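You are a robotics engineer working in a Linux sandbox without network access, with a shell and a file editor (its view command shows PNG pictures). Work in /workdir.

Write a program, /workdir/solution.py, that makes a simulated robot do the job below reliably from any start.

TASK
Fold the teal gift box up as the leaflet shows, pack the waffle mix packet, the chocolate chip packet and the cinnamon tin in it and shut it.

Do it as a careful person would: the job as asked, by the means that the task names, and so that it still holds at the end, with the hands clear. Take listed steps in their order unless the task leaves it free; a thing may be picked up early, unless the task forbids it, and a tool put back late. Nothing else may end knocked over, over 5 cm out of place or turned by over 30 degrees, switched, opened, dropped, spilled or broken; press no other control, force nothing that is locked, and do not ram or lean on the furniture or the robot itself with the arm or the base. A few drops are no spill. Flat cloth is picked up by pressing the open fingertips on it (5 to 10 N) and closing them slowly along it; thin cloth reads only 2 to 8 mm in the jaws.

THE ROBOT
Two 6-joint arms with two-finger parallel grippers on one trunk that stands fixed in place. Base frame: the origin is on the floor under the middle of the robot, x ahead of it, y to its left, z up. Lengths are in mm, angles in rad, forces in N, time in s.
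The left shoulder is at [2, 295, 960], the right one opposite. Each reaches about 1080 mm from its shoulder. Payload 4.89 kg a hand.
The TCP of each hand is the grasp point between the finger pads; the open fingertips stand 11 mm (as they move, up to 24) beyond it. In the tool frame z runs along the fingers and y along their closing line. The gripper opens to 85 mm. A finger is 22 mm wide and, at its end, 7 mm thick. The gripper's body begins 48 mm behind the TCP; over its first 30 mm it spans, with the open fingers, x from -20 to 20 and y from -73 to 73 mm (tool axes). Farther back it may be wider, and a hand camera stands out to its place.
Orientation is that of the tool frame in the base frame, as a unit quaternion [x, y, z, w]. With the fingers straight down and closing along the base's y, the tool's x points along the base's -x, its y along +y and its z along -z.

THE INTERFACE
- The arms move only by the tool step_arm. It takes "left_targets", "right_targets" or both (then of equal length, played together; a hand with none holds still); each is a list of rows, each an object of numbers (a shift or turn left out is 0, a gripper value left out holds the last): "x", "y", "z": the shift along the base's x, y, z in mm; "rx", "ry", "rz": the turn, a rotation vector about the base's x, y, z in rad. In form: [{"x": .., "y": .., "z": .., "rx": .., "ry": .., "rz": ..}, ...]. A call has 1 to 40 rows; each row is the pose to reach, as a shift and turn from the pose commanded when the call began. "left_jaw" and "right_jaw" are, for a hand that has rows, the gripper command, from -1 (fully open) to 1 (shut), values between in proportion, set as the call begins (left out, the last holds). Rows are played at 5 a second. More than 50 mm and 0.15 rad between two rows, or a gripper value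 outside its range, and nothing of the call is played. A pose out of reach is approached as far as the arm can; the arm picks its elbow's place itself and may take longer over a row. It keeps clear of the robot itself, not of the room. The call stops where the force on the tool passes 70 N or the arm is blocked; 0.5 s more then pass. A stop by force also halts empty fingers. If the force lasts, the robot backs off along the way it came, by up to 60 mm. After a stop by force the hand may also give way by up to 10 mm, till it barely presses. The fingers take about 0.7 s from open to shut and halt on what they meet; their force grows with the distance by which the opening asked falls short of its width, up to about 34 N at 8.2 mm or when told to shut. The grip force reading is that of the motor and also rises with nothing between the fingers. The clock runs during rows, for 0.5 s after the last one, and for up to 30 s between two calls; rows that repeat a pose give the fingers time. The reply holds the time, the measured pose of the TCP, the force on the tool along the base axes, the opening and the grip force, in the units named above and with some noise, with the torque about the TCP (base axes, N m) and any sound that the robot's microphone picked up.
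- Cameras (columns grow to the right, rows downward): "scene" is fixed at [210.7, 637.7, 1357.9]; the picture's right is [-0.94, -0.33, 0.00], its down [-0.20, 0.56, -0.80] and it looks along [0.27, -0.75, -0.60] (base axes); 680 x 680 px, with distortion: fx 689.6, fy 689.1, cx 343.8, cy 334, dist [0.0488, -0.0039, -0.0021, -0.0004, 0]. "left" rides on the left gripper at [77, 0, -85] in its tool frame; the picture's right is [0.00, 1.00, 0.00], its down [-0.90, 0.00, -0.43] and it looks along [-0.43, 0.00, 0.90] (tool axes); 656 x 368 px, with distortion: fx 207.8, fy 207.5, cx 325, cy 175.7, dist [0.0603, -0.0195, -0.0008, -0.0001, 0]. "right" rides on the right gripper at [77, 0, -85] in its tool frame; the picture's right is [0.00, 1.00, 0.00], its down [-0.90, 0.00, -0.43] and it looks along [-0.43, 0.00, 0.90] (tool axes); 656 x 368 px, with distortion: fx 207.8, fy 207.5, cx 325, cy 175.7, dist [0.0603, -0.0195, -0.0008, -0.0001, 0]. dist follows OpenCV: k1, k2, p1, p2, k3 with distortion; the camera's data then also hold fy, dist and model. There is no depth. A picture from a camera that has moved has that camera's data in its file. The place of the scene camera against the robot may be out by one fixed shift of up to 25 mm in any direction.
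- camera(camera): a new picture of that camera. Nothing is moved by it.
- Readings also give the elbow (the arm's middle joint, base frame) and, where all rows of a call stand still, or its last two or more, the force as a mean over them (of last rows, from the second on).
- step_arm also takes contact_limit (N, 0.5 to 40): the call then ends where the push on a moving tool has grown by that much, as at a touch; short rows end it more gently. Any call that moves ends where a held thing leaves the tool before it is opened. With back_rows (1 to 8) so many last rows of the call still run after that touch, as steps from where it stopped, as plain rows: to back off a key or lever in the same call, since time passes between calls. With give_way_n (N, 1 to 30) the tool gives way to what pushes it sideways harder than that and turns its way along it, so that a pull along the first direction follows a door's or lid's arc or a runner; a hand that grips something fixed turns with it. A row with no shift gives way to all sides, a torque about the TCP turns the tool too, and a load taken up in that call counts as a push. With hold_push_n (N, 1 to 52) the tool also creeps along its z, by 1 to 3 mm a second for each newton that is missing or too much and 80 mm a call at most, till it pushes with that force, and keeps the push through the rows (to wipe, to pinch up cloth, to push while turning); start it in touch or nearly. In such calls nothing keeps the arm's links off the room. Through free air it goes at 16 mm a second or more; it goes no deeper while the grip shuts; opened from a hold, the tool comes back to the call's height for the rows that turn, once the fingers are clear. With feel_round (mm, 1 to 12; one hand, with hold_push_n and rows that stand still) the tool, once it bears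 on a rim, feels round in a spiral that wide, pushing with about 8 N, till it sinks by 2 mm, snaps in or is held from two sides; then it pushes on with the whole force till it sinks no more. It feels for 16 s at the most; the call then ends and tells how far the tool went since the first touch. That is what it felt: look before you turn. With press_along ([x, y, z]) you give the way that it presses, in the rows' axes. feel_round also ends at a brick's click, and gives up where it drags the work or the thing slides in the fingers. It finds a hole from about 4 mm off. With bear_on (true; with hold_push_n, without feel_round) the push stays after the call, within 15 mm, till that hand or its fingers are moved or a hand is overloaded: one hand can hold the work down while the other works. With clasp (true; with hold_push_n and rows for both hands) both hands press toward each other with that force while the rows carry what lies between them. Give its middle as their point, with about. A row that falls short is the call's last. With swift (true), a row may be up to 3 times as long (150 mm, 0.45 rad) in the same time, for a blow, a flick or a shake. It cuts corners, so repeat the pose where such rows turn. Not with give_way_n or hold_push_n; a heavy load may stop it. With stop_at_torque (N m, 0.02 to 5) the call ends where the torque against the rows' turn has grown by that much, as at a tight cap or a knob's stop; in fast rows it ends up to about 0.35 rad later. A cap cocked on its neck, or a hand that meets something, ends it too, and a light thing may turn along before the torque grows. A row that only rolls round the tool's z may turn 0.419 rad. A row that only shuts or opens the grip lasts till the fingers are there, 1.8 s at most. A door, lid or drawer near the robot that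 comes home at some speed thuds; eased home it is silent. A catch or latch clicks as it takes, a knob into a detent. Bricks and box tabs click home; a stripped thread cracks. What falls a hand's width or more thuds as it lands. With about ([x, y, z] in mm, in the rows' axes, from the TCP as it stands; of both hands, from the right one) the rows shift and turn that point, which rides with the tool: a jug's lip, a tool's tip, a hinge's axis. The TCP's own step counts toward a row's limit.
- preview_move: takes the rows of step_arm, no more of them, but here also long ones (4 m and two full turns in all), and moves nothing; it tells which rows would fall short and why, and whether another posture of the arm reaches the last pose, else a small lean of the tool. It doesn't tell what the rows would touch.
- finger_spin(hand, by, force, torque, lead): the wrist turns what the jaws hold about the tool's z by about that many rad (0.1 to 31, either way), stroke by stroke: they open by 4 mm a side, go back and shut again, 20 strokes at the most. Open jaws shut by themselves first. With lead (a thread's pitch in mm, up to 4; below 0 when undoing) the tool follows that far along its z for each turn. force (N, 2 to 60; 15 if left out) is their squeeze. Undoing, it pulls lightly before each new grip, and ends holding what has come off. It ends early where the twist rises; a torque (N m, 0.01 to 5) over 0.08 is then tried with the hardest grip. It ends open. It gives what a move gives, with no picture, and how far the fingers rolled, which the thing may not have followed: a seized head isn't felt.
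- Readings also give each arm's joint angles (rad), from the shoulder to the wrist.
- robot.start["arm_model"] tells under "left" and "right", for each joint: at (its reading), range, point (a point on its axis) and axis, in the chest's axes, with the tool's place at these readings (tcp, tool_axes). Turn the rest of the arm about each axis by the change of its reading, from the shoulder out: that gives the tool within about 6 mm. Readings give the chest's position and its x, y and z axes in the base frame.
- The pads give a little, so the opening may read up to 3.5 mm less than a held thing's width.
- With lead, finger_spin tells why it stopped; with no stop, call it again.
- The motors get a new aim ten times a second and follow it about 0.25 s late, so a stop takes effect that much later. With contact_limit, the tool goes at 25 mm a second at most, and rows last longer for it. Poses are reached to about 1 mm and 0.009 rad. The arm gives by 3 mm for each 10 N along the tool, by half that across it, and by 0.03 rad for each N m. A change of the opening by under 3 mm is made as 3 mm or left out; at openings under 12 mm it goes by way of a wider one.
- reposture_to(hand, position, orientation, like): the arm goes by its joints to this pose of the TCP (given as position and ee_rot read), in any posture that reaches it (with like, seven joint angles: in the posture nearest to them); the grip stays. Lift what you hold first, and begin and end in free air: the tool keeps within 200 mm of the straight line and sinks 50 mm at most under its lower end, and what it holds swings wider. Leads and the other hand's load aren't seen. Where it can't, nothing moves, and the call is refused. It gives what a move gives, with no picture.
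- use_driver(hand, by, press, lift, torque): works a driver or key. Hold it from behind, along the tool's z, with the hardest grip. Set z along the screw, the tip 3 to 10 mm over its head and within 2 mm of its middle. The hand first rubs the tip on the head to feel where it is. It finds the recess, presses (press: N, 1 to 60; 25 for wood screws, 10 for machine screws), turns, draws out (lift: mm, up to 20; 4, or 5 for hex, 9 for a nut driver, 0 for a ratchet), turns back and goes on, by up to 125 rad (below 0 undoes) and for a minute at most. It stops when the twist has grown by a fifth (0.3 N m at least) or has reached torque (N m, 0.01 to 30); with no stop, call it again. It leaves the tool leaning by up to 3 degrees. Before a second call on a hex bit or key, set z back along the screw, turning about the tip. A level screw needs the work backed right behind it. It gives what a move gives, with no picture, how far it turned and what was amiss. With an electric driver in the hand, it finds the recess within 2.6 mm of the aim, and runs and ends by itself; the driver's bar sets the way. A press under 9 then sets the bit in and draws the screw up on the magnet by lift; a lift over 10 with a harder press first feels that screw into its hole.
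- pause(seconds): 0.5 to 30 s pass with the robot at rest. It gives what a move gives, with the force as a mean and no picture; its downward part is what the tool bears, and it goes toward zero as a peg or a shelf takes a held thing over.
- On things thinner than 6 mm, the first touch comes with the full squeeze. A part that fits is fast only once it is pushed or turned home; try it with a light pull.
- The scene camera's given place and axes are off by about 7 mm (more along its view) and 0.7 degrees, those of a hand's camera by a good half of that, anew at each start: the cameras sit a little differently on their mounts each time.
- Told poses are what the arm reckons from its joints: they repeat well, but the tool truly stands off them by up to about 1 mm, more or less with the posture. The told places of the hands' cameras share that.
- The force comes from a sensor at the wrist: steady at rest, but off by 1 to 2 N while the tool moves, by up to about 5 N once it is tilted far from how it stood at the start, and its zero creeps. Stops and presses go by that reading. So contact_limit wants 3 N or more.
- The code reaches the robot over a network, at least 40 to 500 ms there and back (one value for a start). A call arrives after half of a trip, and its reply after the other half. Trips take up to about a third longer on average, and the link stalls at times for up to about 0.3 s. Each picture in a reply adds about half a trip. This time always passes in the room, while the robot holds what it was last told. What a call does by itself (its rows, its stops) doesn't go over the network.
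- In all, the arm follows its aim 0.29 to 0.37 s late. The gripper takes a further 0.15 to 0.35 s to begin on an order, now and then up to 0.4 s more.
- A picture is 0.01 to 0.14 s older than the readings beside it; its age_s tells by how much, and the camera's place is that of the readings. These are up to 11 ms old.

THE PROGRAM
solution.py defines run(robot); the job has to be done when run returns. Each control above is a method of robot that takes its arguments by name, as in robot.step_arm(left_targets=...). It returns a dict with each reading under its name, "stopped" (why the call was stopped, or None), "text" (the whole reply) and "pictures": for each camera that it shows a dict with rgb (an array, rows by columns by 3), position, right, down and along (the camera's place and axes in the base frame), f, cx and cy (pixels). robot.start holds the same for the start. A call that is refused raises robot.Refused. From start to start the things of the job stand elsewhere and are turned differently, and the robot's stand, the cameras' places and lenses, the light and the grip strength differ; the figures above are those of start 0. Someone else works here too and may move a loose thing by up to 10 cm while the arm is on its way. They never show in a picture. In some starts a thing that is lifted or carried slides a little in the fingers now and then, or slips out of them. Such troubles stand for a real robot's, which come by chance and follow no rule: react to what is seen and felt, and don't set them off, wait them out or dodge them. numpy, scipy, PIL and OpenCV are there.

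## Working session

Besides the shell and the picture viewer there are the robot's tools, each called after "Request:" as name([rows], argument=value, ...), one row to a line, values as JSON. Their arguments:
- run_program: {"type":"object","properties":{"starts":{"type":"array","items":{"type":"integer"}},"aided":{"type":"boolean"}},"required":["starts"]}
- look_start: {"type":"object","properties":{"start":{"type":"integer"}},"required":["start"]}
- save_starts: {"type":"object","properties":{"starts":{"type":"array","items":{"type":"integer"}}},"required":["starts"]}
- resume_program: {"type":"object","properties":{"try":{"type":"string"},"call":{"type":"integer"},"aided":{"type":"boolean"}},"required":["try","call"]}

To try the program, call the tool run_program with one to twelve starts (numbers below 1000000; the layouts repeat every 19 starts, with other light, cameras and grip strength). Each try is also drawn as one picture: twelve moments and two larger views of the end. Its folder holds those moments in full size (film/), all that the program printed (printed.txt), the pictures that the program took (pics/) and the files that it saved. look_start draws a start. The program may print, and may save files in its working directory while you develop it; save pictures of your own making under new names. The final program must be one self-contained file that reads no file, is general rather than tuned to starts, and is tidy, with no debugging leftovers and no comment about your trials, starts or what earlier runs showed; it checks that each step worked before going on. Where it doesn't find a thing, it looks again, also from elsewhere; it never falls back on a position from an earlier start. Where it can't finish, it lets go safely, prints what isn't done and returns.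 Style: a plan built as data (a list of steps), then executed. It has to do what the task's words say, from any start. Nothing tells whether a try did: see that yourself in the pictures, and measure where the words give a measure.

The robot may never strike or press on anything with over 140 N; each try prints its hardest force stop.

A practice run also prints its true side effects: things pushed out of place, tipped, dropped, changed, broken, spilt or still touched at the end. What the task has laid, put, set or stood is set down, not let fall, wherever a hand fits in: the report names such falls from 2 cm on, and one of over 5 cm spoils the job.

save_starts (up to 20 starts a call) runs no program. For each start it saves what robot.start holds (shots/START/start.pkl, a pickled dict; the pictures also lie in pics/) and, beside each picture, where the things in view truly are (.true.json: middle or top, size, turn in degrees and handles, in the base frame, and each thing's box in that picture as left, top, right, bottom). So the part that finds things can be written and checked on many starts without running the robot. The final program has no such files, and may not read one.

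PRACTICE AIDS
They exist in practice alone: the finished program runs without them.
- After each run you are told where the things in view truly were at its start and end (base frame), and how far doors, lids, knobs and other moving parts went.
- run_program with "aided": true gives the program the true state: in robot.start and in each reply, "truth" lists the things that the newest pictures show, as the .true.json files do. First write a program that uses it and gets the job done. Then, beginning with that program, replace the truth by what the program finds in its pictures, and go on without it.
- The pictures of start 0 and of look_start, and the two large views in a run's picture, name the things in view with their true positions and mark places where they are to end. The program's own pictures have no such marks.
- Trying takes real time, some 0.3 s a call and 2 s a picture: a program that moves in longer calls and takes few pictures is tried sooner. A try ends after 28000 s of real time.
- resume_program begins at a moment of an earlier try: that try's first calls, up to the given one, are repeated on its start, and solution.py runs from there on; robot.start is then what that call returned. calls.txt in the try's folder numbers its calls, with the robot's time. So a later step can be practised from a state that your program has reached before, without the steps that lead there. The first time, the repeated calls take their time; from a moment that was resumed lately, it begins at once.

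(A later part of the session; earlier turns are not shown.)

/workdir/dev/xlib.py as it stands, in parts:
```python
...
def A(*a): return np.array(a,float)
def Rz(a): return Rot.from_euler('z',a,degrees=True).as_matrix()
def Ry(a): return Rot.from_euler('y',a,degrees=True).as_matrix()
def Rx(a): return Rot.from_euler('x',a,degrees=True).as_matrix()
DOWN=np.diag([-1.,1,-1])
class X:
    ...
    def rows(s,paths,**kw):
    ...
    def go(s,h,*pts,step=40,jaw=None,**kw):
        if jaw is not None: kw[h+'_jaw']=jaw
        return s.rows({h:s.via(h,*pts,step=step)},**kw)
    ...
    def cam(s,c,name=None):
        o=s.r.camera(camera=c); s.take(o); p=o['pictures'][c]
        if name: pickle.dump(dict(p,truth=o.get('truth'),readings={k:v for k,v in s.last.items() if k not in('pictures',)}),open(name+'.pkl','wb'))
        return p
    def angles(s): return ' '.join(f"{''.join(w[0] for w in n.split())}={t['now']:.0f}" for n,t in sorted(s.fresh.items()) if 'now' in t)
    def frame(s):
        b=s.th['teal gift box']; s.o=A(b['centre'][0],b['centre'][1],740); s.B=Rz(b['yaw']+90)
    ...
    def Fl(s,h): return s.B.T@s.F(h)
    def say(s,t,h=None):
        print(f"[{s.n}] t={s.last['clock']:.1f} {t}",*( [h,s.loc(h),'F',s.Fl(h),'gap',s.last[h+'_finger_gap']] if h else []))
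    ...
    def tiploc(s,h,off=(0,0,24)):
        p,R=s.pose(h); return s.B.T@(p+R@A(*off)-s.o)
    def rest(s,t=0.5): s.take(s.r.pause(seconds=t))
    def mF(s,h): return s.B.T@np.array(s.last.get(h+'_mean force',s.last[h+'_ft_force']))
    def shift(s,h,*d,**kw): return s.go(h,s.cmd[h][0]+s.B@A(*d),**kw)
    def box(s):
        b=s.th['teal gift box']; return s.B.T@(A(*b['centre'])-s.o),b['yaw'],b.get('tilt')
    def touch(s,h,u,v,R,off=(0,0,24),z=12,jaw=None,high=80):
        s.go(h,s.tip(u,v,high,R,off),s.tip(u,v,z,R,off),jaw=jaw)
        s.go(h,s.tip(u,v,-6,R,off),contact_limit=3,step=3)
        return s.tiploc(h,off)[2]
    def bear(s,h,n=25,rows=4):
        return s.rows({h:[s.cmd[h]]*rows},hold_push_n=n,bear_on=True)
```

Request:
run_program(starts=[2], aided=true)

```text
start 2: the program ran to its end; ended at 34 s after 27 calls; force stops 0; side effects: gift is still touched; picture: runs/006_start2/film.png
truly, at the start (base frame, mm): teal gift box middle [397.0, -23.0, 741.0], turned -86.0 degrees; waffle mix packet middle [560.0, 249.0, 749.0], turned -160.0 degrees; teal gift box inside top [401.0, -23.0, 742.0], turned -86.0 degrees; chocolate chip packet middle [558.0, -232.0, 748.0], turned -42.0 degrees; cinnamon tin middle [704.0, -275.0, 748.0], turned -114.0 degrees; gift box leaflet middle [801.0, 7.0, 873.0], turned -96.0 degrees; teal gift box left lid wing middle [559.0, 92.0, 741.0], turned to 0.0 degrees (shut 90.0, open 0.0); teal gift box tuck flap middle [646.0, -6.0, 741.0], turned to -0.0 degrees (shut 90.0, open 0.0); teal gift box lid middle [565.0, -12.0, 741.0], turned to -0.0 degrees (shut 90.0, open 0.0); teal gift box left back ear middle [472.0, 95.0, 741.0], turned to 0.0 degrees (shut 90.0, open 0.0); tomato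 slice middle [580.0, 340.0, 752.0], turned -87.0 degrees; sausage patty middle [498.0, 341.0, 753.0], turned -87.0 degrees; teal gift box back wall middle [481.0, -17.0, 741.0], turned to -0.0 degrees (shut 90.0, open 0.0); teal gift box left wall top middle [386.0, 128.0, 741.0], turned to 0.0 degrees (shut 90.0, open 0.0); teal gift box left inner wall middle [384.0, 158.0, 741.0], turned to 0.0 degrees (shut 90.0, open 0.0); teal gift box left outer wall middle [388.0, 96.0, 741.0], turned to -0.0 degrees (shut 90.0, open 0.0)
truly, at the end (base frame, mm): teal gift box middle [397.0, -24.0, 741.0], turned -86.0 degrees; waffle mix packet middle [560.0, 249.0, 749.0], turned -160.0 degrees; teal gift box inside top [401.0, -23.0, 742.0], turned -86.0 degrees; chocolate chip packet middle [558.0, -232.0, 748.0], turned -42.0 degrees; cinnamon tin middle [704.0, -275.0, 748.0], turned -114.0 degrees; teal gift box back wall middle [481.0, -18.0, 741.0], turned to 0.0 degrees (shut 90.0, open 0.0); teal gift box front wall middle [313.0, -30.0, 746.0], turned to 9.9 degrees (shut 90.0, open 0.0); teal gift box right front ear middle [322.0, -142.0, 746.0], turned to -0.0 degrees (shut 90.0, open 0.0); teal gift box right back ear middle [488.0, -131.0, 741.0], turned to 0.0 degrees (shut 90.0, open 0.0); teal gift box left back ear middle [472.0, 95.0, 741.0], turned to 0.0 degrees (shut 90.0, open 0.0); teal gift box lid middle [565.0, -12.0, 741.0], turned to -0.0 degrees (shut 90.0, open 0.0); teal gift box right outer wall middle [405.0, -143.0, 741.0], turned to 0.0 degrees (shut 90.0, open 0.0); teal gift box left outer wall middle [388.0, 96.0, 741.0], turned to 0.0 degrees (shut 90.0, open 0.0); teal gift box left front ear middle [306.0, 83.0, 746.0], turned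 to -0.0 degrees (shut 90.0, open 0.0); teal gift box right wall top middle [407.0, -175.0, 741.0], turned to -0.0 degrees (shut 90.0, open 0.0); teal gift box left wall top middle [386.0, 127.0, 741.0], turned to -0.0 degrees (shut 90.0, open 0.0)
truly, parts that move: teal gift box left lid wing turns from 90 (shut) to 0 (open) degrees: 0 at the start, 0 to 0 on the way, 0 at the end; teal gift box tuck flap turns from 90 (shut) to 0 (open) degrees: -0 at the start, -0 to -0 on the way, -0 at the end; teal gift box lid turns from 90 (shut) to 0 (open) degrees: -0 at the start, -0 to -0 on the way, -0 at the end; teal gift box left back ear turns from 90 (shut) to 0 (open) degrees: 0 at the start, 0 to 0 on the way, 0 at the end; teal gift box back wall turns from 90 (shut) to 0 (open) degrees: -0 at the start, -0 to 1.4 on the way, 0 at the end; teal gift box left wall top turns from 90 (shut) to 0 (open) degrees: 0 at the start, 0 to 0 on the way, -0 at the end; teal gift box left inner wall turns from 90 (shut) to 0 (open) degrees: 0 at the start, 0 to 0 on the way, 0 at the end; teal gift box left outer wall turns from 90 (shut) to 0 (open) degrees: -0 at the start, -0 to -0 on the way, 0 at the end
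[3] t=6.6 hold left [43.4 -0.3 15. ] F [ 4.   4.7 28.9] gap 85.7
[5] t=13.2 table right [-126.3  -24.8   24. ] F [ 0.4 -0.4  0.2] gap 0.0
[5] t=13.2 hold left [43.4 -0.4 15. ] F [ 3.4  4.7 31.5] gap 85.7
[6] t=15.3 hover right [-126.3  -24.8   24.1] F [ 0.2 -0.3  0.3] gap 0.0
[7] t=18.1 edge right [-119.9  -25.1   24.5] F [-0.7 -0.4  0. ] gap 0.0
[7] t=18.1 hold left [43.3 -0.5 15. ] F [ 3.4  4.1 31.2] gap 85.7
[-119.9  -25.1   24.5]
[8] t=20.2 edge right [-119.4  -25.1   24.4] F [-5.   0.   2.9] gap 0.0
[9] t=22.8 a=4 bw=0 fw=3 lbe=0 lfe=0 low=0 lwt=-0 l=-0 rbe=0 rfe=0 row=0 rwt=-0 right [-119.5  -25.2   27.2] F [-2.7 -1.5 -0.4] gap 0.0
[10] t=25.7 a=10 bw=0 fw=9 lbe=0 lfe=0 low=0 lwt=-0 l=-0 rbe=0 rfe=0 row=0 rwt=-0 right [-118.8  -25.1   32.7] F [-4.5  0.3 -0.7] gap 0.0
[11] t=28.5 a=20 bw=1 fw=15 lbe=0 lfe=0 low=0 lwt=-0 l=-0 rbe=0 rfe=-0 row=0 rwt=-0 right [-116.8  -25.2   42.7] F [-6.4 -1.3 -0.7] gap 0.0
[12] t=31.4 a=35 bw=0 fw=10 lbe=0 lfe=-0 low=0 lwt=-0 l=-0 rbe=0 rfe=-0 row=0 rwt=-0 right [-108.1  -24.5   57.2] F [ 0.2 -0.6  0.1] gap 0.0
[13] t=34.2 a=55 bw=0 fw=10 lbe=0 lfe=-0 low=0 lwt=-0 l=-0 rbe=0 rfe=-0 row=0 rwt=-0 right [-93.9 -24.6  70.9] F [ 0.5 -0.   0.3] gap 0.0
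bw=0 fw=10 lbe=0 lfe=-0 low=0 lwt=-0 l=-0 rbe=0 rfe=-0 row=0 rwt=-0 (array([-0.1, -1. ,  1. ]), -86.0, 0)
[13] t=34.2 hold left [43.3 -0.8 15. ] F [ 3.4  3.  31.2] gap 85.7
```

```bash
cd /workdir
cat >> dev/xlib.py <<'E'
    def ang(s,*names,cams=('scene','right','left')):
        got={}
        for c in cams:
            s.cam(c); got.update({n:s.fresh[n]['now'] for n in names if n in s.fresh})
            if len(got)==len(names): break
        return [got.get(n) for n in names]
E
cat > dev/e2.py <<'E'
def run(robot):
    x=X(robot); x.cam('scene'); x.frame()
    RL=Ry(20)@DOWN
    O=(0,0,11)
    x.touch('left',45,0,RL,O,jaw=-1,high=200)
    x.bear('left',30)
    RR=Rz(90)@DOWN
    V=-25
    z0=x.touch('right',-126,V,RR,jaw=1,high=200)+0.1
    x.go('right',x.tip(-126,V,z0,RR),x.tip(-123,V,z0,RR),step=2)
    x.go('right',x.tip(-115,V,z0,RR),contact_limit=5,step=1)
    u0=x.B.T@(x.cmd['right'][0]-x.o); u0=u0[0]+1
    L=58
    x.rows({'right':[x.tip(u0+L*(1-np.cos(t)),V,z0+L*np.sin(t),RR) for t in np.radians(np.linspace(0,24,9))]})
    print('lift',x.ang('front wall'))
    x.shift('right',-25,0,0); print('rest',x.ang('front wall'))
    RP=Ry(-35)@DOWN; E=(-11,0,24)
    x.go('right',x.tip(-140,V,40,RP,E),x.tip(-125,V,15,RP,E))
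    def arc(a,r=45): 
        a=np.radians(a); return x.tip(-55.7-r*np.cos(a)-np.sin(a),V,1+r*np.sin(a)-np.cos(a),RP,E)
    x.go('right',arc(18),step=5)
    cur=18
    for a in(30,45,60,75,90,100,110,120,130):
        x.rows({'right':[arc(t) for t in np.linspace(cur,a,8)]}); x.rest(); f=x.mF('right'); held=x.ang('front wall')
        cur=max(a-45,18)
        if a<50: x.shift('right',-20,0,-8)
        else: x.rows({'right':[arc(t) for t in np.linspace(a,cur,5)]})
        r1=x.ang('front wall'); x.rest(10); r2=x.ang('front wall')
        print(a,'held',held,f,'free',r1,r2)
        x.go('right',arc(cur))
    x.rest(30); print(x.ang('front wall')); x.rest(30); print(x.ang('front wall'),x.box())
E
cat dev/xlib.py dev/e2.py > solution.py
```

```text
(no output)
```

Request:
run_program(starts=[2], aided=true)

```text
start 2: the program ran to its end; ended at 242 s after 90 calls; force stops 0; side effects: gift is still touched; picture: runs/007_start2/film.png
truly, at the start (base frame, mm): teal gift box middle [397.0, -23.0, 741.0], turned -86.0 degrees; waffle mix packet middle [560.0, 249.0, 749.0], turned -160.0 degrees; teal gift box inside top [401.0, -23.0, 742.0], turned -86.0 degrees; chocolate chip packet middle [558.0, -232.0, 748.0], turned -42.0 degrees; cinnamon tin middle [704.0, -275.0, 748.0], turned -114.0 degrees; gift box leaflet middle [801.0, 7.0, 873.0], turned -96.0 degrees; teal gift box left lid wing middle [559.0, 92.0, 741.0], turned to 0.0 degrees (shut 90.0, open 0.0); teal gift box tuck flap middle [646.0, -6.0, 741.0], turned to -0.0 degrees (shut 90.0, open 0.0); teal gift box lid middle [565.0, -12.0, 741.0], turned to -0.0 degrees (shut 90.0, open 0.0); teal gift box left back ear middle [472.0, 95.0, 741.0], turned to 0.0 degrees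 (shut 90.0, open 0.0); tomato slice middle [580.0, 340.0, 752.0], turned -87.0 degrees; sausage patty middle [498.0, 341.0, 753.0], turned -87.0 degrees; teal gift box back wall middle [481.0, -17.0, 741.0], turned to -0.0 degrees (shut 90.0, open 0.0); teal gift box left wall top middle [386.0, 128.0, 741.0], turned to 0.0 degrees (shut 90.0, open 0.0); teal gift box left inner wall middle [384.0, 158.0, 741.0], turned to 0.0 degrees (shut 90.0, open 0.0); teal gift box left outer wall middle [388.0, 96.0, 741.0], turned to -0.0 degrees (shut 90.0, open 0.0)
truly, at the end (base frame, mm): teal gift box middle [395.0, -25.0, 741.0], turned -86.0 degrees; waffle mix packet middle [560.0, 249.0, 749.0], turned -160.0 degrees; teal gift box inside top [399.0, -25.0, 742.0], turned -86.0 degrees; chocolate chip packet middle [558.0, -232.0, 748.0], turned -42.0 degrees; cinnamon tin middle [704.0, -275.0, 748.0], turned -114.0 degrees; teal gift box back wall middle [480.0, -19.0, 741.0], turned to 0.0 degrees (shut 90.0, open 0.0); teal gift box front wall middle [310.0, -31.0, 741.0], turned to 0.1 degrees (shut 90.0, open 0.0); teal gift box right front ear middle [320.0, -144.0, 741.0], turned to 0.2 degrees (shut 90.0, open 0.0); teal gift box left back ear middle [470.0, 94.0, 741.0], turned to 0.0 degrees (shut 90.0, open 0.0); teal gift box right back ear middle [486.0, -132.0, 741.0], turned to 0.0 degrees (shut 90.0, open 0.0); teal gift box lid middle [563.0, -13.0, 741.0], turned to -0.0 degrees (shut 90.0, open 0.0); teal gift box left outer wall middle [386.0, 95.0, 741.0], turned to 0.0 degrees (shut 90.0, open 0.0); teal gift box right outer wall middle [403.0, -145.0, 741.0], turned to 0.0 degrees (shut 90.0, open 0.0); teal gift box left front ear middle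 [304.0, 82.0, 741.0], turned to 0.2 degrees (shut 90.0, open 0.0); teal gift box left wall top middle [384.0, 126.0, 741.0], turned to 0.0 degrees (shut 90.0, open 0.0); teal gift box right wall top middle [405.0, -176.0, 741.0], turned to -0.0 degrees (shut 90.0, open 0.0)
truly, parts that move: teal gift box left lid wing turns from 90 (shut) to 0 (open) degrees: 0 at the start, 0 to 0 on the way, 0 at the end; teal gift box tuck flap turns from 90 (shut) to 0 (open) degrees: -0 at the start, -0 to -0 on the way, -0 at the end; teal gift box lid turns from 90 (shut) to 0 (open) degrees: -0 at the start, -0 to -0 on the way, -0 at the end; teal gift box left back ear turns from 90 (shut) to 0 (open) degrees: 0 at the start, 0 to 0 on the way, 0 at the end; teal gift box back wall turns from 90 (shut) to 0 (open) degrees: -0 at the start, -0 to 4.2 on the way, 0 at the end; teal gift box left wall top turns from 90 (shut) to 0 (open) degrees: 0 at the start, 0 to 0 on the way, 0 at the end; teal gift box left inner wall turns from 90 (shut) to 0 (open) degrees: 0 at the start, 0 to 0 on the way, 0 at the end; teal gift box left outer wall turns from 90 (shut) to 0 (open) degrees: -0 at the start, -0 to 0.1 on the way, 0 at the end
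lift [10.8]
rest [0.1]
  # 10 right hand out of reach, approached as far as the arm can: row 14 (row 14: the arm would meet the robot's body; short by 17.0 mm and 0.0 rad)
  # 11 right hand out of reach, approached as far as the arm can: row 4 (row 4: the arm would meet the robot's body; short by 4.0 mm and 0.0 rad)
30 held [0.1] [ 0.1 -0.1 -0.7] free [0.1] [0.1]
45 held [0.1] [-0.1  0.4 -0.7] free [0.1] [0.1]
60 held [0.1] [ 0.2  0.1 -0.3] free [0.1] [0.1]
75 held [0.1] [-0.5  0.1 -0.5] free [0.1] [0.1]
90 held [0.1] [ 0.2  0.1 -0.6] free [0.1] [0.1]
100 held [0.1] [ 0.2  0.1 -0. ] free [0.1] [0.1]
110 held [0.1] [-0.1 -0.3  0. ] free [0.1] [0.1]
120 held [0.1] [-0.   0.3 -0.1] free [0.1] [0.1]
130 held [0.1] [ 0.4  0.2 -0.1] free [0.1] [0.1]
[0.1]
[0.1] (array([-2.1, -1.9,  1. ]), -86.0, 0)
```

```bash
cd /workdir
cat >> dev/xlib.py <<'E'
    def edge_lift(s,h,B,hinge,L,V,amax=40,pre=1.0,high=200,log=False):
        """B: rotation about z; flap lies toward -x of B, hinge at x=-hinge"""
        RR=B@Rz(90)@DOWN if not hasattr(s,'RR') else s.RR
        def T(u,z): p=B@A(u,V,z); return s.tip(*p,RR)
        u=-hinge-L-7
        p=B@A(u-6,V,0)
        z0=s.touch(h,p[0],p[1],RR,jaw=1,high=high)
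        s.go(h,T(u-6,z0),T(u-3,z0),step=2)
        s.go(h,T(u+6,z0),contact_limit=5,step=1)
        u0=(B.T@s.tiploc(h))[0]+pre
        s.go(h,T(u0,z0)); s.say(f'edge {u0-u:.1f} z0 {z0:.1f}',h)
        P=[T(u0+L*(1-np.cos(t)),z0+L*np.sin(t)) for t in np.radians(np.linspace(0,amax,int(amax/3)+1))]
        if log:
            for i in range(0,len(P),2): s.rows({h:P[i:i+2]}); s.cam(h); s.say(s.angles(),h)
        else: s.rows({h:P})
E
cat > dev/e2.py <<'E'
def run(robot):
    x=X(robot); x.cam('scene'); x.frame()
    RL=Ry(25)@DOWN
    O=(0,0,11)
    x.touch('left',10,0,RL,O,jaw=-1,high=200)
    x.bear('left',30)
    V=-25
    x.edge_lift('right',np.eye(3),55.7,58.3,V,amax=42)
    print('lift',x.ang('front wall',cams=('right','scene'))); x.say('','right')
    x.shift('right',-30,0,0); print('rest',x.ang('front wall',cams=('right','scene')))
    RP=Ry(-22)@DOWN; E=(-11,0,24)
    x.go('right',x.tip(-130,V,40,RP,E),x.tip(-125,V,13,RP,E))
    def arc(a,r=45): 
        a=np.radians(a); return x.tip(-55.7-r*np.cos(a)-np.sin(a),V,1+r*np.sin(a)-np.cos(a),RP,E)
    x.go('right',arc(18,58),step=5)
    cur=18
    for a in(45,60,75,90,100,110,120):
        x.rows({'right':[arc(t) for t in np.linspace(cur,a,8)]}); x.rest(); f=x.mF('right'); held=x.ang('front wall',cams=('right','scene'))
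        cur=max(a-45,18)
        if a<70: x.shift('right',-35,0,-15)
        else: x.rows({'right':[arc(t) for t in np.linspace(a,cur,5)]})
        r1=x.ang('front wall',cams=('right','scene')); x.rest(10); r2=x.ang('front wall',cams=('right','scene'))
        print(a,'held',held,f,'free',r1,r2)
        x.go('right',arc(cur))
    x.rest(30); print(x.ang('front wall')); x.rest(30); print(x.ang('front wall'),x.box())
E
cat dev/xlib.py dev/e2.py > solution.py
```

```text
(no output)
```

Request:
run_program(starts=[7], aided=true)

```text
start 7: the program ran to its end; ended at 214 s after 75 calls; force stops 0; side effects: gift is still touched; picture: runs/008_start7/film.png
truly, at the start (base frame, mm): teal gift box middle [446.0, -109.0, 741.0], turned -84.0 degrees; waffle mix packet middle [603.0, 83.0, 749.0], turned -179.0 degrees; teal gift box inside top [450.0, -108.0, 742.0], turned -84.0 degrees; chocolate chip packet middle [519.0, -370.0, 748.0], turned -9.0 degrees; cinnamon tin middle [675.0, -299.0, 748.0], turned 156.0 degrees; teal gift box left back ear middle [517.0, 12.0, 741.0], turned to 0.0 degrees (shut 90.0, open 0.0); teal gift box left lid wing middle [605.0, 13.0, 741.0], turned to 0.0 degrees (shut 90.0, open 0.0); teal gift box back wall middle [531.0, -100.0, 741.0], turned to -0.0 degrees (shut 90.0, open 0.0); teal gift box lid middle [614.0, -91.0, 741.0], turned to -0.0 degrees (shut 90.0, open 0.0); teal gift box left outer wall middle [433.0, 11.0, 741.0], turned to -0.0 degrees (shut 90.0, open 0.0); teal gift box left wall top middle [430.0, 42.0, 741.0], turned to 0.0 degrees (shut 90.0, open 0.0); teal gift box left inner wall middle [427.0, 72.0, 741.0], turned to 0.0 degrees (shut 90.0, open 0.0); teal gift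 box tuck flap middle [694.0, -82.0, 741.0], turned to -0.0 degrees (shut 90.0, open 0.0); teal gift box right inner wall middle [465.0, -290.0, 741.0], turned to 0.0 degrees (shut 90.0, open 0.0); teal gift box right lid wing middle [627.0, -194.0, 741.0], turned to 0.0 degrees (shut 90.0, open 0.0); teal gift box right back ear middle [541.0, -212.0, 741.0], turned to 0.0 degrees (shut 90.0, open 0.0)
truly, at the end (base frame, mm): teal gift box middle [445.0, -110.0, 741.0], turned -84.0 degrees; waffle mix packet middle [603.0, 83.0, 749.0], turned -179.0 degrees; teal gift box inside top [449.0, -109.0, 742.0], turned -84.0 degrees; chocolate chip packet middle [519.0, -370.0, 748.0], turned -9.0 degrees; cinnamon tin middle [675.0, -299.0, 748.0], turned 156.0 degrees; teal gift box front wall middle [361.0, -119.0, 741.0], turned to 0.1 degrees (shut 90.0, open 0.0); teal gift box back wall middle [529.0, -101.0, 741.0], turned to 0.0 degrees (shut 90.0, open 0.0); teal gift box right front ear middle [374.0, -231.0, 741.0], turned to -0.0 degrees (shut 90.0, open 0.0); teal gift box right outer wall middle [458.0, -229.0, 741.0], turned to 0.0 degrees (shut 90.0, open 0.0); teal gift box left outer wall middle [432.0, 10.0, 741.0], turned to 0.0 degrees (shut 90.0, open 0.0); teal gift box right back ear middle [540.0, -213.0, 741.0], turned to 0.0 degrees (shut 90.0, open 0.0); teal gift box left back ear middle [516.0, 12.0, 741.0], turned to 0.0 degrees (shut 90.0, open 0.0); teal gift box left front ear middle [350.0, -6.0, 741.0], turned to -0.0 degrees (shut 90.0, open 0.0); teal gift box right wall top middle [461.0, -260.0, 741.0], turned to -0.0 degrees (shut 90.0, open 0.0); teal gift box left wall top middle [429.0, 41.0, 741.0], turned to -0.0 degrees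 (shut 90.0, open 0.0); teal gift box lid middle [613.0, -92.0, 741.0], turned to -0.0 degrees (shut 90.0, open 0.0)
truly, parts that move: teal gift box left back ear turns from 90 (shut) to 0 (open) degrees: 0 at the start, 0 to 0 on the way, 0 at the end; teal gift box left lid wing turns from 90 (shut) to 0 (open) degrees: 0 at the start, 0 to 0 on the way, 0 at the end; teal gift box back wall turns from 90 (shut) to 0 (open) degrees: -0 at the start, -0 to -0 on the way, 0 at the end; teal gift box lid turns from 90 (shut) to 0 (open) degrees: -0 at the start, -0 to -0 on the way, -0 at the end; teal gift box left outer wall turns from 90 (shut) to 0 (open) degrees: -0 at the start, -0 to -0 on the way, 0 at the end; teal gift box left wall top turns from 90 (shut) to 0 (open) degrees: 0 at the start, 0 to 0 on the way, -0 at the end; teal gift box left inner wall turns from 90 (shut) to 0 (open) degrees: 0 at the start, 0 to 0 on the way, 0 at the end; teal gift box tuck flap turns from 90 (shut) to 0 (open) degrees: -0 at the start, -0 to -0 on the way, -0 at the end
[8] t=17.4 edge 2.5 z0 -0.6 right [-119.2  -24.8   23.5] F [-4.   1.3  2.5] gap 0.0
lift [0.2]
[9] t=21.2  right [-103.7  -25.4   62.5] F [ 0.4 -0.6  0.5] gap 0.0
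rest [0.2]
45 held [0.2] [ 0.5  0.4 -0.7] free [0.2] [0.2]
60 held [0.2] [ 1.  -0.1 -0.1] free [0.2] [0.2]
75 held [0.2] [0.9 0.3 1.1] free [0.2] [0.2]
90 held [0.2] [ 1.  -0.1  0.3] free [0.2] [0.2]
100 held [0.2] [ 0.8 -0.6  0.6] free [0.2] [0.2]
110 held [0.2] [ 1.3  0.2 -0.2] free [0.2] [0.2]
120 held [0.2] [ 1.1  0.5 -0.7] free [0.2] [0.2]
[0.2]
[0.1] (array([-1.1, -0.9,  1. ]), -84.0, 0)
```

```bash
cd /workdir; cat dev/xlib.py | sed -n 60,130p
```

```text
        return p
    def angles(s): return ' '.join(f"{''.join(w[0] for w in n.split())}={t['now']:.0f}" for n,t in sorted(s.fresh.items()) if 'now' in t)
    def frame(s):
        b=s.th['teal gift box']; s.o=A(b['centre'][0],b['centre'][1],740); s.B=Rz(b['yaw']+90)
    def W(s,u,v,z): return s.o+s.B@A(u,v,z)
    def loc(s,h): return s.B.T@(s.pose(h)[0]-s.o)
    def Fl(s,h): return s.B.T@s.F(h)
    def say(s,t,h=None):
        print(f"[{s.n}] t={s.last['clock']:.1f} {t}",*( [h,s.loc(h),'F',s.Fl(h),'gap',s.last[h+'_finger_gap']] if h else []))
    def tip(s,u,v,z,R,off=(0,0,24)):
        R=s.B@R; return (s.W(u,v,z)-R@A(*off),R)
    def tiploc(s,h,off=(0,0,24)):
        p,R=s.pose(h); return s.B.T@(p+R@A(*off)-s.o)
    def rest(s,t=0.5): s.take(s.r.pause(seconds=t))
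    def mF(s,h): return s.B.T@np.array(s.last.get(h+'_mean force',s.last[h+'_ft_force']))
    def shift(s,h,*d,**kw): return s.go(h,s.cmd[h][0]+s.B@A(*d),**kw)
    def box(s):
        b=s.th['teal gift box']; return s.B.T@(A(*b['centre'])-s.o),b['yaw'],b.get('tilt')
    def touch(s,h,u,v,R,off=(0,0,24),z=12,jaw=None,high=80):
        s.go(h,s.tip(u,v,high,R,off),s.tip(u,v,z,R,off),jaw=jaw)
        s.go(h,s.tip(u,v,-6,R,off),contact_limit=3,step=3)
        return s.tiploc(h,off)[2]
    def bear(s,h,n=25,rows=4):
        return s.rows({h:[s.cmd[h]]*rows},hold_push_n=n,bear_on=True)
    def ang(s,*names,cams=('scene','right','left')):
        got={}
        for c in cams:
            s.cam(c); got.update({n:s.fresh[n]['now'] for n in names if n in s.fresh})
            if len(got)==len(names): break
        return [got.get(n) for n in names]
    def edge_lift(s,h,B,hinge,L,V,amax=40,pre=1.0,high=200,log=False):
        """B: rotation about z; flap lies toward -x of B, hinge at x=-hinge"""
        RR=B@Rz(90)@DOWN if not hasattr(s,'RR') else s.RR
        def T(u,z): p=B@A(u,V,z); return s.tip(*p,RR)
        u=-hinge-L-7
        p=B@A(u-6,V,0)
        z0=s.touch(h,p[0],p[1],RR,jaw=1,high=high)
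        s.go(h,T(u-6,z0),T(u-3,z0),step=2)
        s.go(h,T(u+6,z0),contact_limit=5,step=1)
        u0=(B.T@s.tiploc(h))[0]+pre
        s.go(h,T(u0,z0)); s.say(f'edge {u0-u:.1f} z0 {z0:.1f}',h)
        P=[T(u0+L*(1-np.cos(t)),z0+L*np.sin(t)) for t in np.radians(np.linspace(0,amax,int(amax/3)+1))]
        if log:
            for i in range(0,len(P),2): s.rows({h:P[i:i+2]}); s.cam(h); s.say(s.angles(),h)
        else: s.rows({h:P})
```

```bash
cd /workdir; cat > dev/e2.py <<'E'
def run(robot):
    x=X(robot); x.cam('scene'); x.frame()
    RL=Ry(25)@DOWN
    O=(0,0,11)
    x.touch('left',10,0,RL,O,jaw=-1,high=200)
    x.bear('left',40)
    h='right'; L=58.3; V=-25
    x.go(h,x.tip(-130,V,200,DOWN))
    for name,RR,half,pre in(('face',Rz(90)@DOWN,7,1),('face',Rz(90)@DOWN,7,2),('face',Rz(90)@DOWN,7,3.5),('side',DOWN,11,1),('side',DOWN,11,2),('side',DOWN,11,3.5)):
        def T(u,z): return x.tip(u,V,z,RR)
        u=-114-half
        z0=x.touch(h,u-6,V,RR,jaw=1,high=50)
        x.go(h,T(u-6,z0),T(u-3,z0),step=2)
        x.go(h,T(u+6,z0),contact_limit=5,step=1)
        u0=x.tiploc(h)[0]+pre
        x.go(h,T(u0,z0)); x.say(f'{name} pre {pre} edge {u0-u:.1f} z0 {z0:.1f}',h)
        for a0,a1 in((0,3),(3,8),(8,14)):
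            x.rows({h:[T(u0+L*(1-np.cos(t)),z0+L*np.sin(t)) for t in np.radians(np.linspace(a0,a1,3)[1:])]})
            print('   ',a1,x.ang('front wall',cams=('right','scene')),x.tiploc(h),x.Fl(h),x.box()[0])
        x.shift(h,-15,0,0); x.shift(h,0,0,20)
        print('   rest',x.ang('front wall',cams=('right','scene')))
E
cat dev/xlib.py dev/e2.py > solution.py
```

```text
(no output)
```

Request:
run_program(starts=[7], aided=true)

```text
start 7: the program ran to its end; ended at 102 s after 89 calls; force stops 0; side effects: gift is still touched; picture: runs/009_start7/film.png
truly, at the start (base frame, mm): teal gift box middle [446.0, -109.0, 741.0], turned -84.0 degrees; waffle mix packet middle [603.0, 83.0, 749.0], turned -179.0 degrees; teal gift box inside top [450.0, -108.0, 742.0], turned -84.0 degrees; chocolate chip packet middle [519.0, -370.0, 748.0], turned -9.0 degrees; cinnamon tin middle [675.0, -299.0, 748.0], turned 156.0 degrees; teal gift box left back ear middle [517.0, 12.0, 741.0], turned to 0.0 degrees (shut 90.0, open 0.0); teal gift box left lid wing middle [605.0, 13.0, 741.0], turned to 0.0 degrees (shut 90.0, open 0.0); teal gift box back wall middle [531.0, -100.0, 741.0], turned to -0.0 degrees (shut 90.0, open 0.0); teal gift box lid middle [614.0, -91.0, 741.0], turned to -0.0 degrees (shut 90.0, open 0.0); teal gift box left outer wall middle [433.0, 11.0, 741.0], turned to -0.0 degrees (shut 90.0, open 0.0); teal gift box left wall top middle [430.0, 42.0, 741.0], turned to 0.0 degrees (shut 90.0, open 0.0); teal gift box left inner wall middle [427.0, 72.0, 741.0], turned to 0.0 degrees (shut 90.0, open 0.0); teal gift box tuck flap middle [694.0, -82.0, 741.0], turned to -0.0 degrees (shut 90.0, open 0.0);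 teal gift box right inner wall middle [465.0, -290.0, 741.0], turned to 0.0 degrees (shut 90.0, open 0.0); teal gift box right lid wing middle [627.0, -194.0, 741.0], turned to 0.0 degrees (shut 90.0, open 0.0); teal gift box right back ear middle [541.0, -212.0, 741.0], turned to 0.0 degrees (shut 90.0, open 0.0)
truly, at the end (base frame, mm): teal gift box middle [445.0, -109.0, 741.0], turned -84.0 degrees; waffle mix packet middle [603.0, 83.0, 749.0], turned -179.0 degrees; teal gift box inside top [449.0, -109.0, 742.0], turned -84.0 degrees; chocolate chip packet middle [519.0, -370.0, 748.0], turned -9.0 degrees; cinnamon tin middle [675.0, -299.0, 748.0], turned 156.0 degrees; teal gift box back wall middle [530.0, -100.0, 741.0], turned to 0.0 degrees (shut 90.0, open 0.0); teal gift box front wall middle [361.0, -118.0, 741.0], turned to 0.1 degrees (shut 90.0, open 0.0); teal gift box right front ear middle [374.0, -231.0, 741.0], turned to 0.0 degrees (shut 90.0, open 0.0); teal gift box right outer wall middle [458.0, -229.0, 741.0], turned to 0.0 degrees (shut 90.0, open 0.0); teal gift box left outer wall middle [432.0, 10.0, 741.0], turned to 0.0 degrees (shut 90.0, open 0.0); teal gift box right back ear middle [540.0, -213.0, 741.0], turned to 0.0 degrees (shut 90.0, open 0.0); teal gift box left back ear middle [516.0, 12.0, 741.0], turned to 0.0 degrees (shut 90.0, open 0.0); teal gift box left front ear middle [350.0, -6.0, 741.0], turned to 0.0 degrees (shut 90.0, open 0.0); teal gift box right wall top middle [461.0, -260.0, 741.0], turned to -0.0 degrees (shut 90.0, open 0.0); teal gift box left wall top middle [429.0, 41.0, 741.0], turned to -0.0 degrees (shut 90.0, open 0.0); teal gift box lid middle [613.0, -91.0, 741.0], turned to -0.0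 degrees (shut 90.0, open 0.0)
truly, parts that move: teal gift box left back ear turns from 90 (shut) to 0 (open) degrees: 0 at the start, 0 to 0 on the way, 0 at the end; teal gift box left lid wing turns from 90 (shut) to 0 (open) degrees: 0 at the start, 0 to 0 on the way, 0 at the end; teal gift box back wall turns from 90 (shut) to 0 (open) degrees: -0 at the start, -0 to -0 on the way, 0 at the end; teal gift box lid turns from 90 (shut) to 0 (open) degrees: -0 at the start, -0 to -0 on the way, -0 at the end; teal gift box left outer wall turns from 90 (shut) to 0 (open) degrees: -0 at the start, -0 to -0 on the way, 0 at the end; teal gift box left wall top turns from 90 (shut) to 0 (open) degrees: 0 at the start, 0 to 0 on the way, -0 at the end; teal gift box left inner wall turns from 90 (shut) to 0 (open) degrees: 0 at the start, 0 to 0 on the way, 0 at the end; teal gift box tuck flap turns from 90 (shut) to 0 (open) degrees: -0 at the start, -0 to -0 on the way, -0 at the end
[9] t=20.0 face pre 1 edge 2.4 z0 -0.2 right [-119.4  -24.9   23.8] F [-1.8 -0.   0.3] gap 0.0
    3 [2.9] [-119.4  -24.8    2.4] [-2.5 -0.4  0.1] [0. 0. 1.]
    8 [7.8] [-118.9  -25.1    7.4] [-2.7 -0.1 -1.2] [0. 0. 1.]
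    14 [13.1] [-117.7  -25.1   13.3] [-3.2 -1.3 -1.7] [0. 0. 1.]
   rest [0.1]
[19] t=34.5 face pre 2 edge 2.5 z0 -0.3 right [-119.5  -25.2   23.8] F [-2.4  0.3 -0.1] gap 0.0
    3 [2.6] [-119.5  -25.2    2.4] [-2.2  1.  -0.3] [0. 0. 1.]
    8 [7.2] [-119.2  -25.3    6.7] [-2.4 -0.  -0.3] [0. 0. 1.]
    14 [0.0] [-116.3  -25.4   13.8] [0.1 0.1 0.6] [0. 0. 1.]
   rest [0.0]
[29] t=49.9 face pre 3.5 edge 3.8 z0 -0.3 right [-119.8  -25.2   23.7] F [-6.9  0.8  4.2] gap 0.0
    3 [2.1] [-119.3  -25.3    1.6] [-6.9  2.8  0. ] [-1.   0.1  1. ]
    8 [6.7] [-119.1  -25.2    6.1] [-6.6  1.  -0.2] [-1.   0.1  1. ]
    14 [13.1] [-117.8  -25.5   12.5] [-5.3  1.1 -0.6] [-1.   0.1  1. ]
   rest [0.1]
[39] t=66.7 side pre 1 edge 0.5 z0 -0.4 right [-125.2  -24.8   23.5] F [-1.8 -0.1  2.3] gap 0.0
    3 [2.4] [-125.3  -24.4    2. ] [-2.7  0.7 -0.5] [-1.   0.1  1. ]
    8 [0.9] [-123.9  -25.2    7.7] [ 1.1 -0.4 -0.6] [-1.   0.1  1. ]
    14 [0.9] [-123.1  -25.6   13. ] [ 0.8 -0.2  0.4] [-1.   0.1  1. ]
   rest [0.9]
[49] t=80.4 side pre 2 edge -0.6 z0 -0.3 right [-125.6  -25.6   23.6] F [-2.  -0.7  4.2] gap 0.0
    3 [1.5] [-125.5  -25.6    2.4] [-0.5 -0.3  0.4] [-1.   0.1  1. ]
    8 [1.3] [-124.5  -25.8    7.5] [1.  0.4 0.5] [-1.   0.1  1. ]
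    14 [1.3] [-123.4  -25.5   13.3] [1.2 0.3 0.1] [-1.   0.1  1. ]
   rest [1.3]
[59] t=94.4 side pre 3.5 edge 1.0 z0 -0.4 right [-125.7  -25.    23.7] F [-6.1 -0.9  4.1] gap 0.0
    3 [2.9] [-125.6  -25.1    1.5] [-4.1 -1.3  0.3] [-1.   0.1  1. ]
    8 [8.0] [-125.   -25.     6.8] [-4.4 -1.4 -1.1] [-1.   0.1  1. ]
    14 [13.8] [-124.   -24.9   12.6] [-3.5 -0.8 -1.1] [-1.   0.1  1. ]
   rest [0.1]
```

```bash
cd /workdir; python3 - <<'E'
s=open('dev/xlib.py').read()
i=s.index('    def edge_lift'); j=s.index("        else: s.rows({h:P})\n")+len("        else: s.rows({h:P})\n")
s=s[:i]+'''    def edge_lift(s,h,B,hinge,L,V,amax=40,N=8,high=200,RR=None,half=7,log=None):
        """B: rotation about z; flap lies toward -x of B, hinge at x=-hinge"""
        if RR is None: RR=B@Rz(90)@DOWN
        def T(u,z): p=B@A(u,V,z); return s.tip(*p,RR)
        u=-hinge-L-half
        p=B@A(u-6,V,0)
        z0=s.touch(h,p[0],p[1],RR,jaw=1,high=high)
        s.go(h,T(u-6,z0),T(u-3,z0),step=2); s.rest(); f0=(B.T@s.mF(h))[0]
        s.go(h,T(u+8,z0),contact_limit=4,step=1)
        u0=(B.T@s.tiploc(h))[0]+1.5
        for k in range(6):
            s.rows({h:[T(u0,z0)]*3}); f=f0-(B.T@s.mF(h))[0]
            if f>N-1: break
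            u0+=min(2,(N-f)/3+.3)
        s.say(f'edge {u0-u:.1f} z0 {z0:.1f} f {f:.1f} k {k}',h)
        P=[T(u0+L*(1-np.cos(t)),z0+L*np.sin(t)) for t in np.radians(np.linspace(0,amax,int(amax/3)+1))]
        if log:
            for i in range(0,len(P),3): s.rows({h:P[i:i+3]}); print(s.ang(*log,cams=(h,'scene')),s.tiploc(h),s.Fl(h))
        else: s.rows({h:P})
'''+s[j:]
open('dev/xlib.py','w').write(s)
E
cat > dev/e2.py <<'E'
def run(robot):
    x=X(robot); x.cam('scene'); x.frame()
    RL=Ry(25)@DOWN
    O=(0,0,11)
    x.touch('left',10,0,RL,O,jaw=-1,high=200)
    x.bear('left',40)
    V=-25; C=('right','scene')
    x.edge_lift('right',np.eye(3),55.7,58.3,V,amax=44,log=['front wall'])
    x.shift('right',-30,0,0); r=x.ang('front wall',cams=C); print('rest',r)
    if r[0]<8: return
    RP=Ry(-22)@DOWN; E=(-11,0,24)
    x.go('right',x.tip(-130,V,40,RP,E),x.tip(-125,V,10,RP,E))
    def arc(a,r=45): 
        a=np.radians(a); return x.tip(-55.7-r*np.cos(a)-np.sin(a),V,1+r*np.sin(a)-np.cos(a),RP,E)
    cur=14
    x.go('right',arc(cur,58),step=5)
    for a in(60,75,90,100,110,120):
        x.rows({'right':[arc(t) for t in np.linspace(cur,a,8)]}); x.rest(); f=x.mF('right'); held=x.ang('front wall',cams=C)
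        cur=max(a-50,18)
        if a<70: x.shift('right',-35,0,-15)
        else: x.rows({'right':[arc(t) for t in np.linspace(a,cur,5)]})
        r1=x.ang('front wall',cams=C); x.rest(10); r2=x.ang('front wall',cams=C)
        print(a,'held',held,f,'free',r1,r2)
        x.go('right',arc(cur))
    x.rest(30); print(x.ang('front wall')); x.rest(30); print(x.ang('front wall'),x.box())
E
cat dev/xlib.py dev/e2.py > solution.py
```

```text
(no output)
```

Request:
run_program(starts=[7], aided=true)

```text
start 7: the program ran to its end; ended at 204 s after 77 calls; force stops 0; side effects: gift is still touched; gift front is still touched; picture: runs/010_start7/film.png
truly, at the start (base frame, mm): teal gift box middle [446.0, -109.0, 741.0], turned -84.0 degrees; waffle mix packet middle [603.0, 83.0, 749.0], turned -179.0 degrees; teal gift box inside top [450.0, -108.0, 742.0], turned -84.0 degrees; chocolate chip packet middle [519.0, -370.0, 748.0], turned -9.0 degrees; cinnamon tin middle [675.0, -299.0, 748.0], turned 156.0 degrees; teal gift box left back ear middle [517.0, 12.0, 741.0], turned to 0.0 degrees (shut 90.0, open 0.0); teal gift box left lid wing middle [605.0, 13.0, 741.0], turned to 0.0 degrees (shut 90.0, open 0.0); teal gift box back wall middle [531.0, -100.0, 741.0], turned to -0.0 degrees (shut 90.0, open 0.0); teal gift box lid middle [614.0, -91.0, 741.0], turned to -0.0 degrees (shut 90.0, open 0.0); teal gift box left outer wall middle [433.0, 11.0, 741.0], turned to -0.0 degrees (shut 90.0, open 0.0); teal gift box left wall top middle [430.0, 42.0, 741.0], turned to 0.0 degrees (shut 90.0, open 0.0); teal gift box left inner wall middle [427.0, 72.0, 741.0], turned to 0.0 degrees (shut 90.0, open 0.0); teal gift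 box tuck flap middle [694.0, -82.0, 741.0], turned to -0.0 degrees (shut 90.0, open 0.0); teal gift box right inner wall middle [465.0, -290.0, 741.0], turned to 0.0 degrees (shut 90.0, open 0.0); teal gift box right lid wing middle [627.0, -194.0, 741.0], turned to 0.0 degrees (shut 90.0, open 0.0); teal gift box right back ear middle [541.0, -212.0, 741.0], turned to 0.0 degrees (shut 90.0, open 0.0)
truly, at the end (base frame, mm): teal gift box middle [445.0, -110.0, 741.0], turned -84.0 degrees; waffle mix packet middle [603.0, 83.0, 749.0], turned -179.0 degrees; teal gift box inside top [449.0, -110.0, 742.0], turned -84.0 degrees; chocolate chip packet middle [519.0, -370.0, 748.0], turned -9.0 degrees; cinnamon tin middle [675.0, -299.0, 748.0], turned 156.0 degrees; teal gift box front wall middle [380.0, -117.0, 768.0], turned to 71.9 degrees (shut 90.0, open 0.0); teal gift box back wall middle [529.0, -101.0, 741.0], turned to 0.0 degrees (shut 90.0, open 0.0); teal gift box right front ear middle [393.0, -229.0, 767.0], turned to -0.0 degrees (shut 90.0, open 0.0); teal gift box right outer wall middle [457.0, -229.0, 741.0], turned to 0.0 degrees (shut 90.0, open 0.0); teal gift box left outer wall middle [432.0, 9.0, 741.0], turned to 0.0 degrees (shut 90.0, open 0.0); teal gift box right back ear middle [540.0, -214.0, 741.0], turned to 0.0 degrees (shut 90.0, open 0.0); teal gift box left back ear middle [515.0, 11.0, 741.0], turned to 0.0 degrees (shut 90.0, open 0.0); teal gift box left front ear middle [368.0, -5.0, 767.0], turned to -0.0 degrees (shut 90.0, open 0.0); teal gift box right wall top middle [461.0, -261.0, 741.0], turned to -0.0 degrees (shut 90.0, open 0.0); teal gift box left wall top middle [428.0, 40.0, 741.0], turned to -0.0 degrees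 (shut 90.0, open 0.0); teal gift box lid middle [613.0, -92.0, 741.0], turned to -0.0 degrees (shut 90.0, open 0.0)
truly, parts that move: teal gift box left back ear turns from 90 (shut) to 0 (open) degrees: 0 at the start, 0 to 0 on the way, 0 at the end; teal gift box left lid wing turns from 90 (shut) to 0 (open) degrees: 0 at the start, 0 to 0 on the way, 0 at the end; teal gift box back wall turns from 90 (shut) to 0 (open) degrees: -0 at the start, -0 to -0 on the way, 0 at the end; teal gift box lid turns from 90 (shut) to 0 (open) degrees: -0 at the start, -0 to -0 on the way, -0 at the end; teal gift box left outer wall turns from 90 (shut) to 0 (open) degrees: -0 at the start, -0 to -0 on the way, 0 at the end; teal gift box left wall top turns from 90 (shut) to 0 (open) degrees: 0 at the start, 0 to 0 on the way, -0 at the end; teal gift box left inner wall turns from 90 (shut) to 0 (open) degrees: 0 at the start, 0 to 0 on the way, 0 at the end; teal gift box tuck flap turns from 90 (shut) to 0 (open) degrees: -0 at the start, -0 to -0 on the way, -0 at the end
[9] t=20.6 edge 4.6 z0 -0.4 f 7.1 k 1 right [-119.1  -25.1   23.6] F [-6.8  1.   4.2] gap 0.0
[5.2] [-118.9  -25.     4.7] [-4.9  1.7 -0.6]
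[14.6] [-116.9  -25.2   14.1] [-5.3  0.5 -0.8]
[24.2] [-113.6  -25.4   23. ] [-6.4  0.6  0.4]
[34.0] [-108.9  -25.5   32.1] [-3.8 -0.1  0.1]
[43.9] [-102.5  -25.5   39.7] [-4.7  1.2  2.4]
rest [17.5]
60 held [61.6] [-0.  -0.1 -1.9] free [30.3] [30.3]
75 held [74.5] [-0.8 -0.1 -1.3] free [38.2] [38.2]
90 held [90.0] [-1.1  0.3 -0.9] free [47.7] [47.7]
100 held [99.9] [-0.5 -0.2 -0.2] free [54.7] [54.7]
110 held [110.3] [-0.9 -0.4  0.4] free [62.5] [62.8]
120 held [120.5] [ 0.  -0.3  0.5] free [71.3] [71.5]
[71.7]
[71.9] (array([-1.1, -0.9,  1. ]), -84.0, 0)
```

```bash
cd /workdir
tail -3 runs/010_start7/calls.txt
cat > dev/e2.py <<'E'
def run(robot):
    x=X(robot); x.o=A(445,-110,740); x.B=Rz(6)
    V=-25; C=('right','scene')
    x.shift('right',-30,0,0)
    x.shift('left',0,0,120,jaw=-1)
    RL=Rx(-20)@Rz(-90)@DOWN
    x.touch('left',0,175,RL,(0,0,11),high=130); x.bear('left',30)
    E=(-11,0,24)
    def arc(a,r=45):
        RP=Ry(-22+min(12,max(0,a-110)*.3))@DOWN 
        a=np.radians(a); return x.tip(-55.7-r*np.cos(a)-np.sin(a),V,1+r*np.sin(a)-np.cos(a),RP,E)
    cur=55
    x.go('right',arc(cur),step=10); print('free',x.ang('front wall',cams=C))
    for a,dw in((120,.5),(120,25),(130,.5),(140,.5),(150,.5),(160,.5),(170,.5),(170,20)):
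        x.rows({'right':[arc(t) for t in np.linspace(cur,a,10)]}); x.rest(dw); f=x.mF('right'); held=x.ang('front wall',cams=C)
        cur=a-72
        x.rows({'right':[arc(t) for t in np.linspace(a,cur,8)]})
        r1=x.ang('front wall',cams=C)
        print(a,dw,'held',held,f,'free',r1,x.box())
    # fold back from inside
    x.shift('right',0,0,60); E=(11,0,24)
    def arc2(a,r=45):
        a=np.radians(a); return x.tip(-55.7-r*np.cos(a)+np.sin(a),V,1+r*np.sin(a)+np.cos(a),DOWN,E)
    x.go('right',x.tip(10,V,100,DOWN),x.tip(10,V,30,DOWN)); 
    for a in (90,75,60,45):
        x.go('right',arc2(95),arc2(a),step=8); held=x.ang('front wall',cams=C)
        x.go('right',x.tip(10,V,40,DOWN),step=15); print('back',a,held,x.ang('front wall',cams=C))
E
cat dev/xlib.py dev/e2.py > solution.py
```

```text
75 173.4 s camera
76 204.1 s pause
77 204.3 s camera
```

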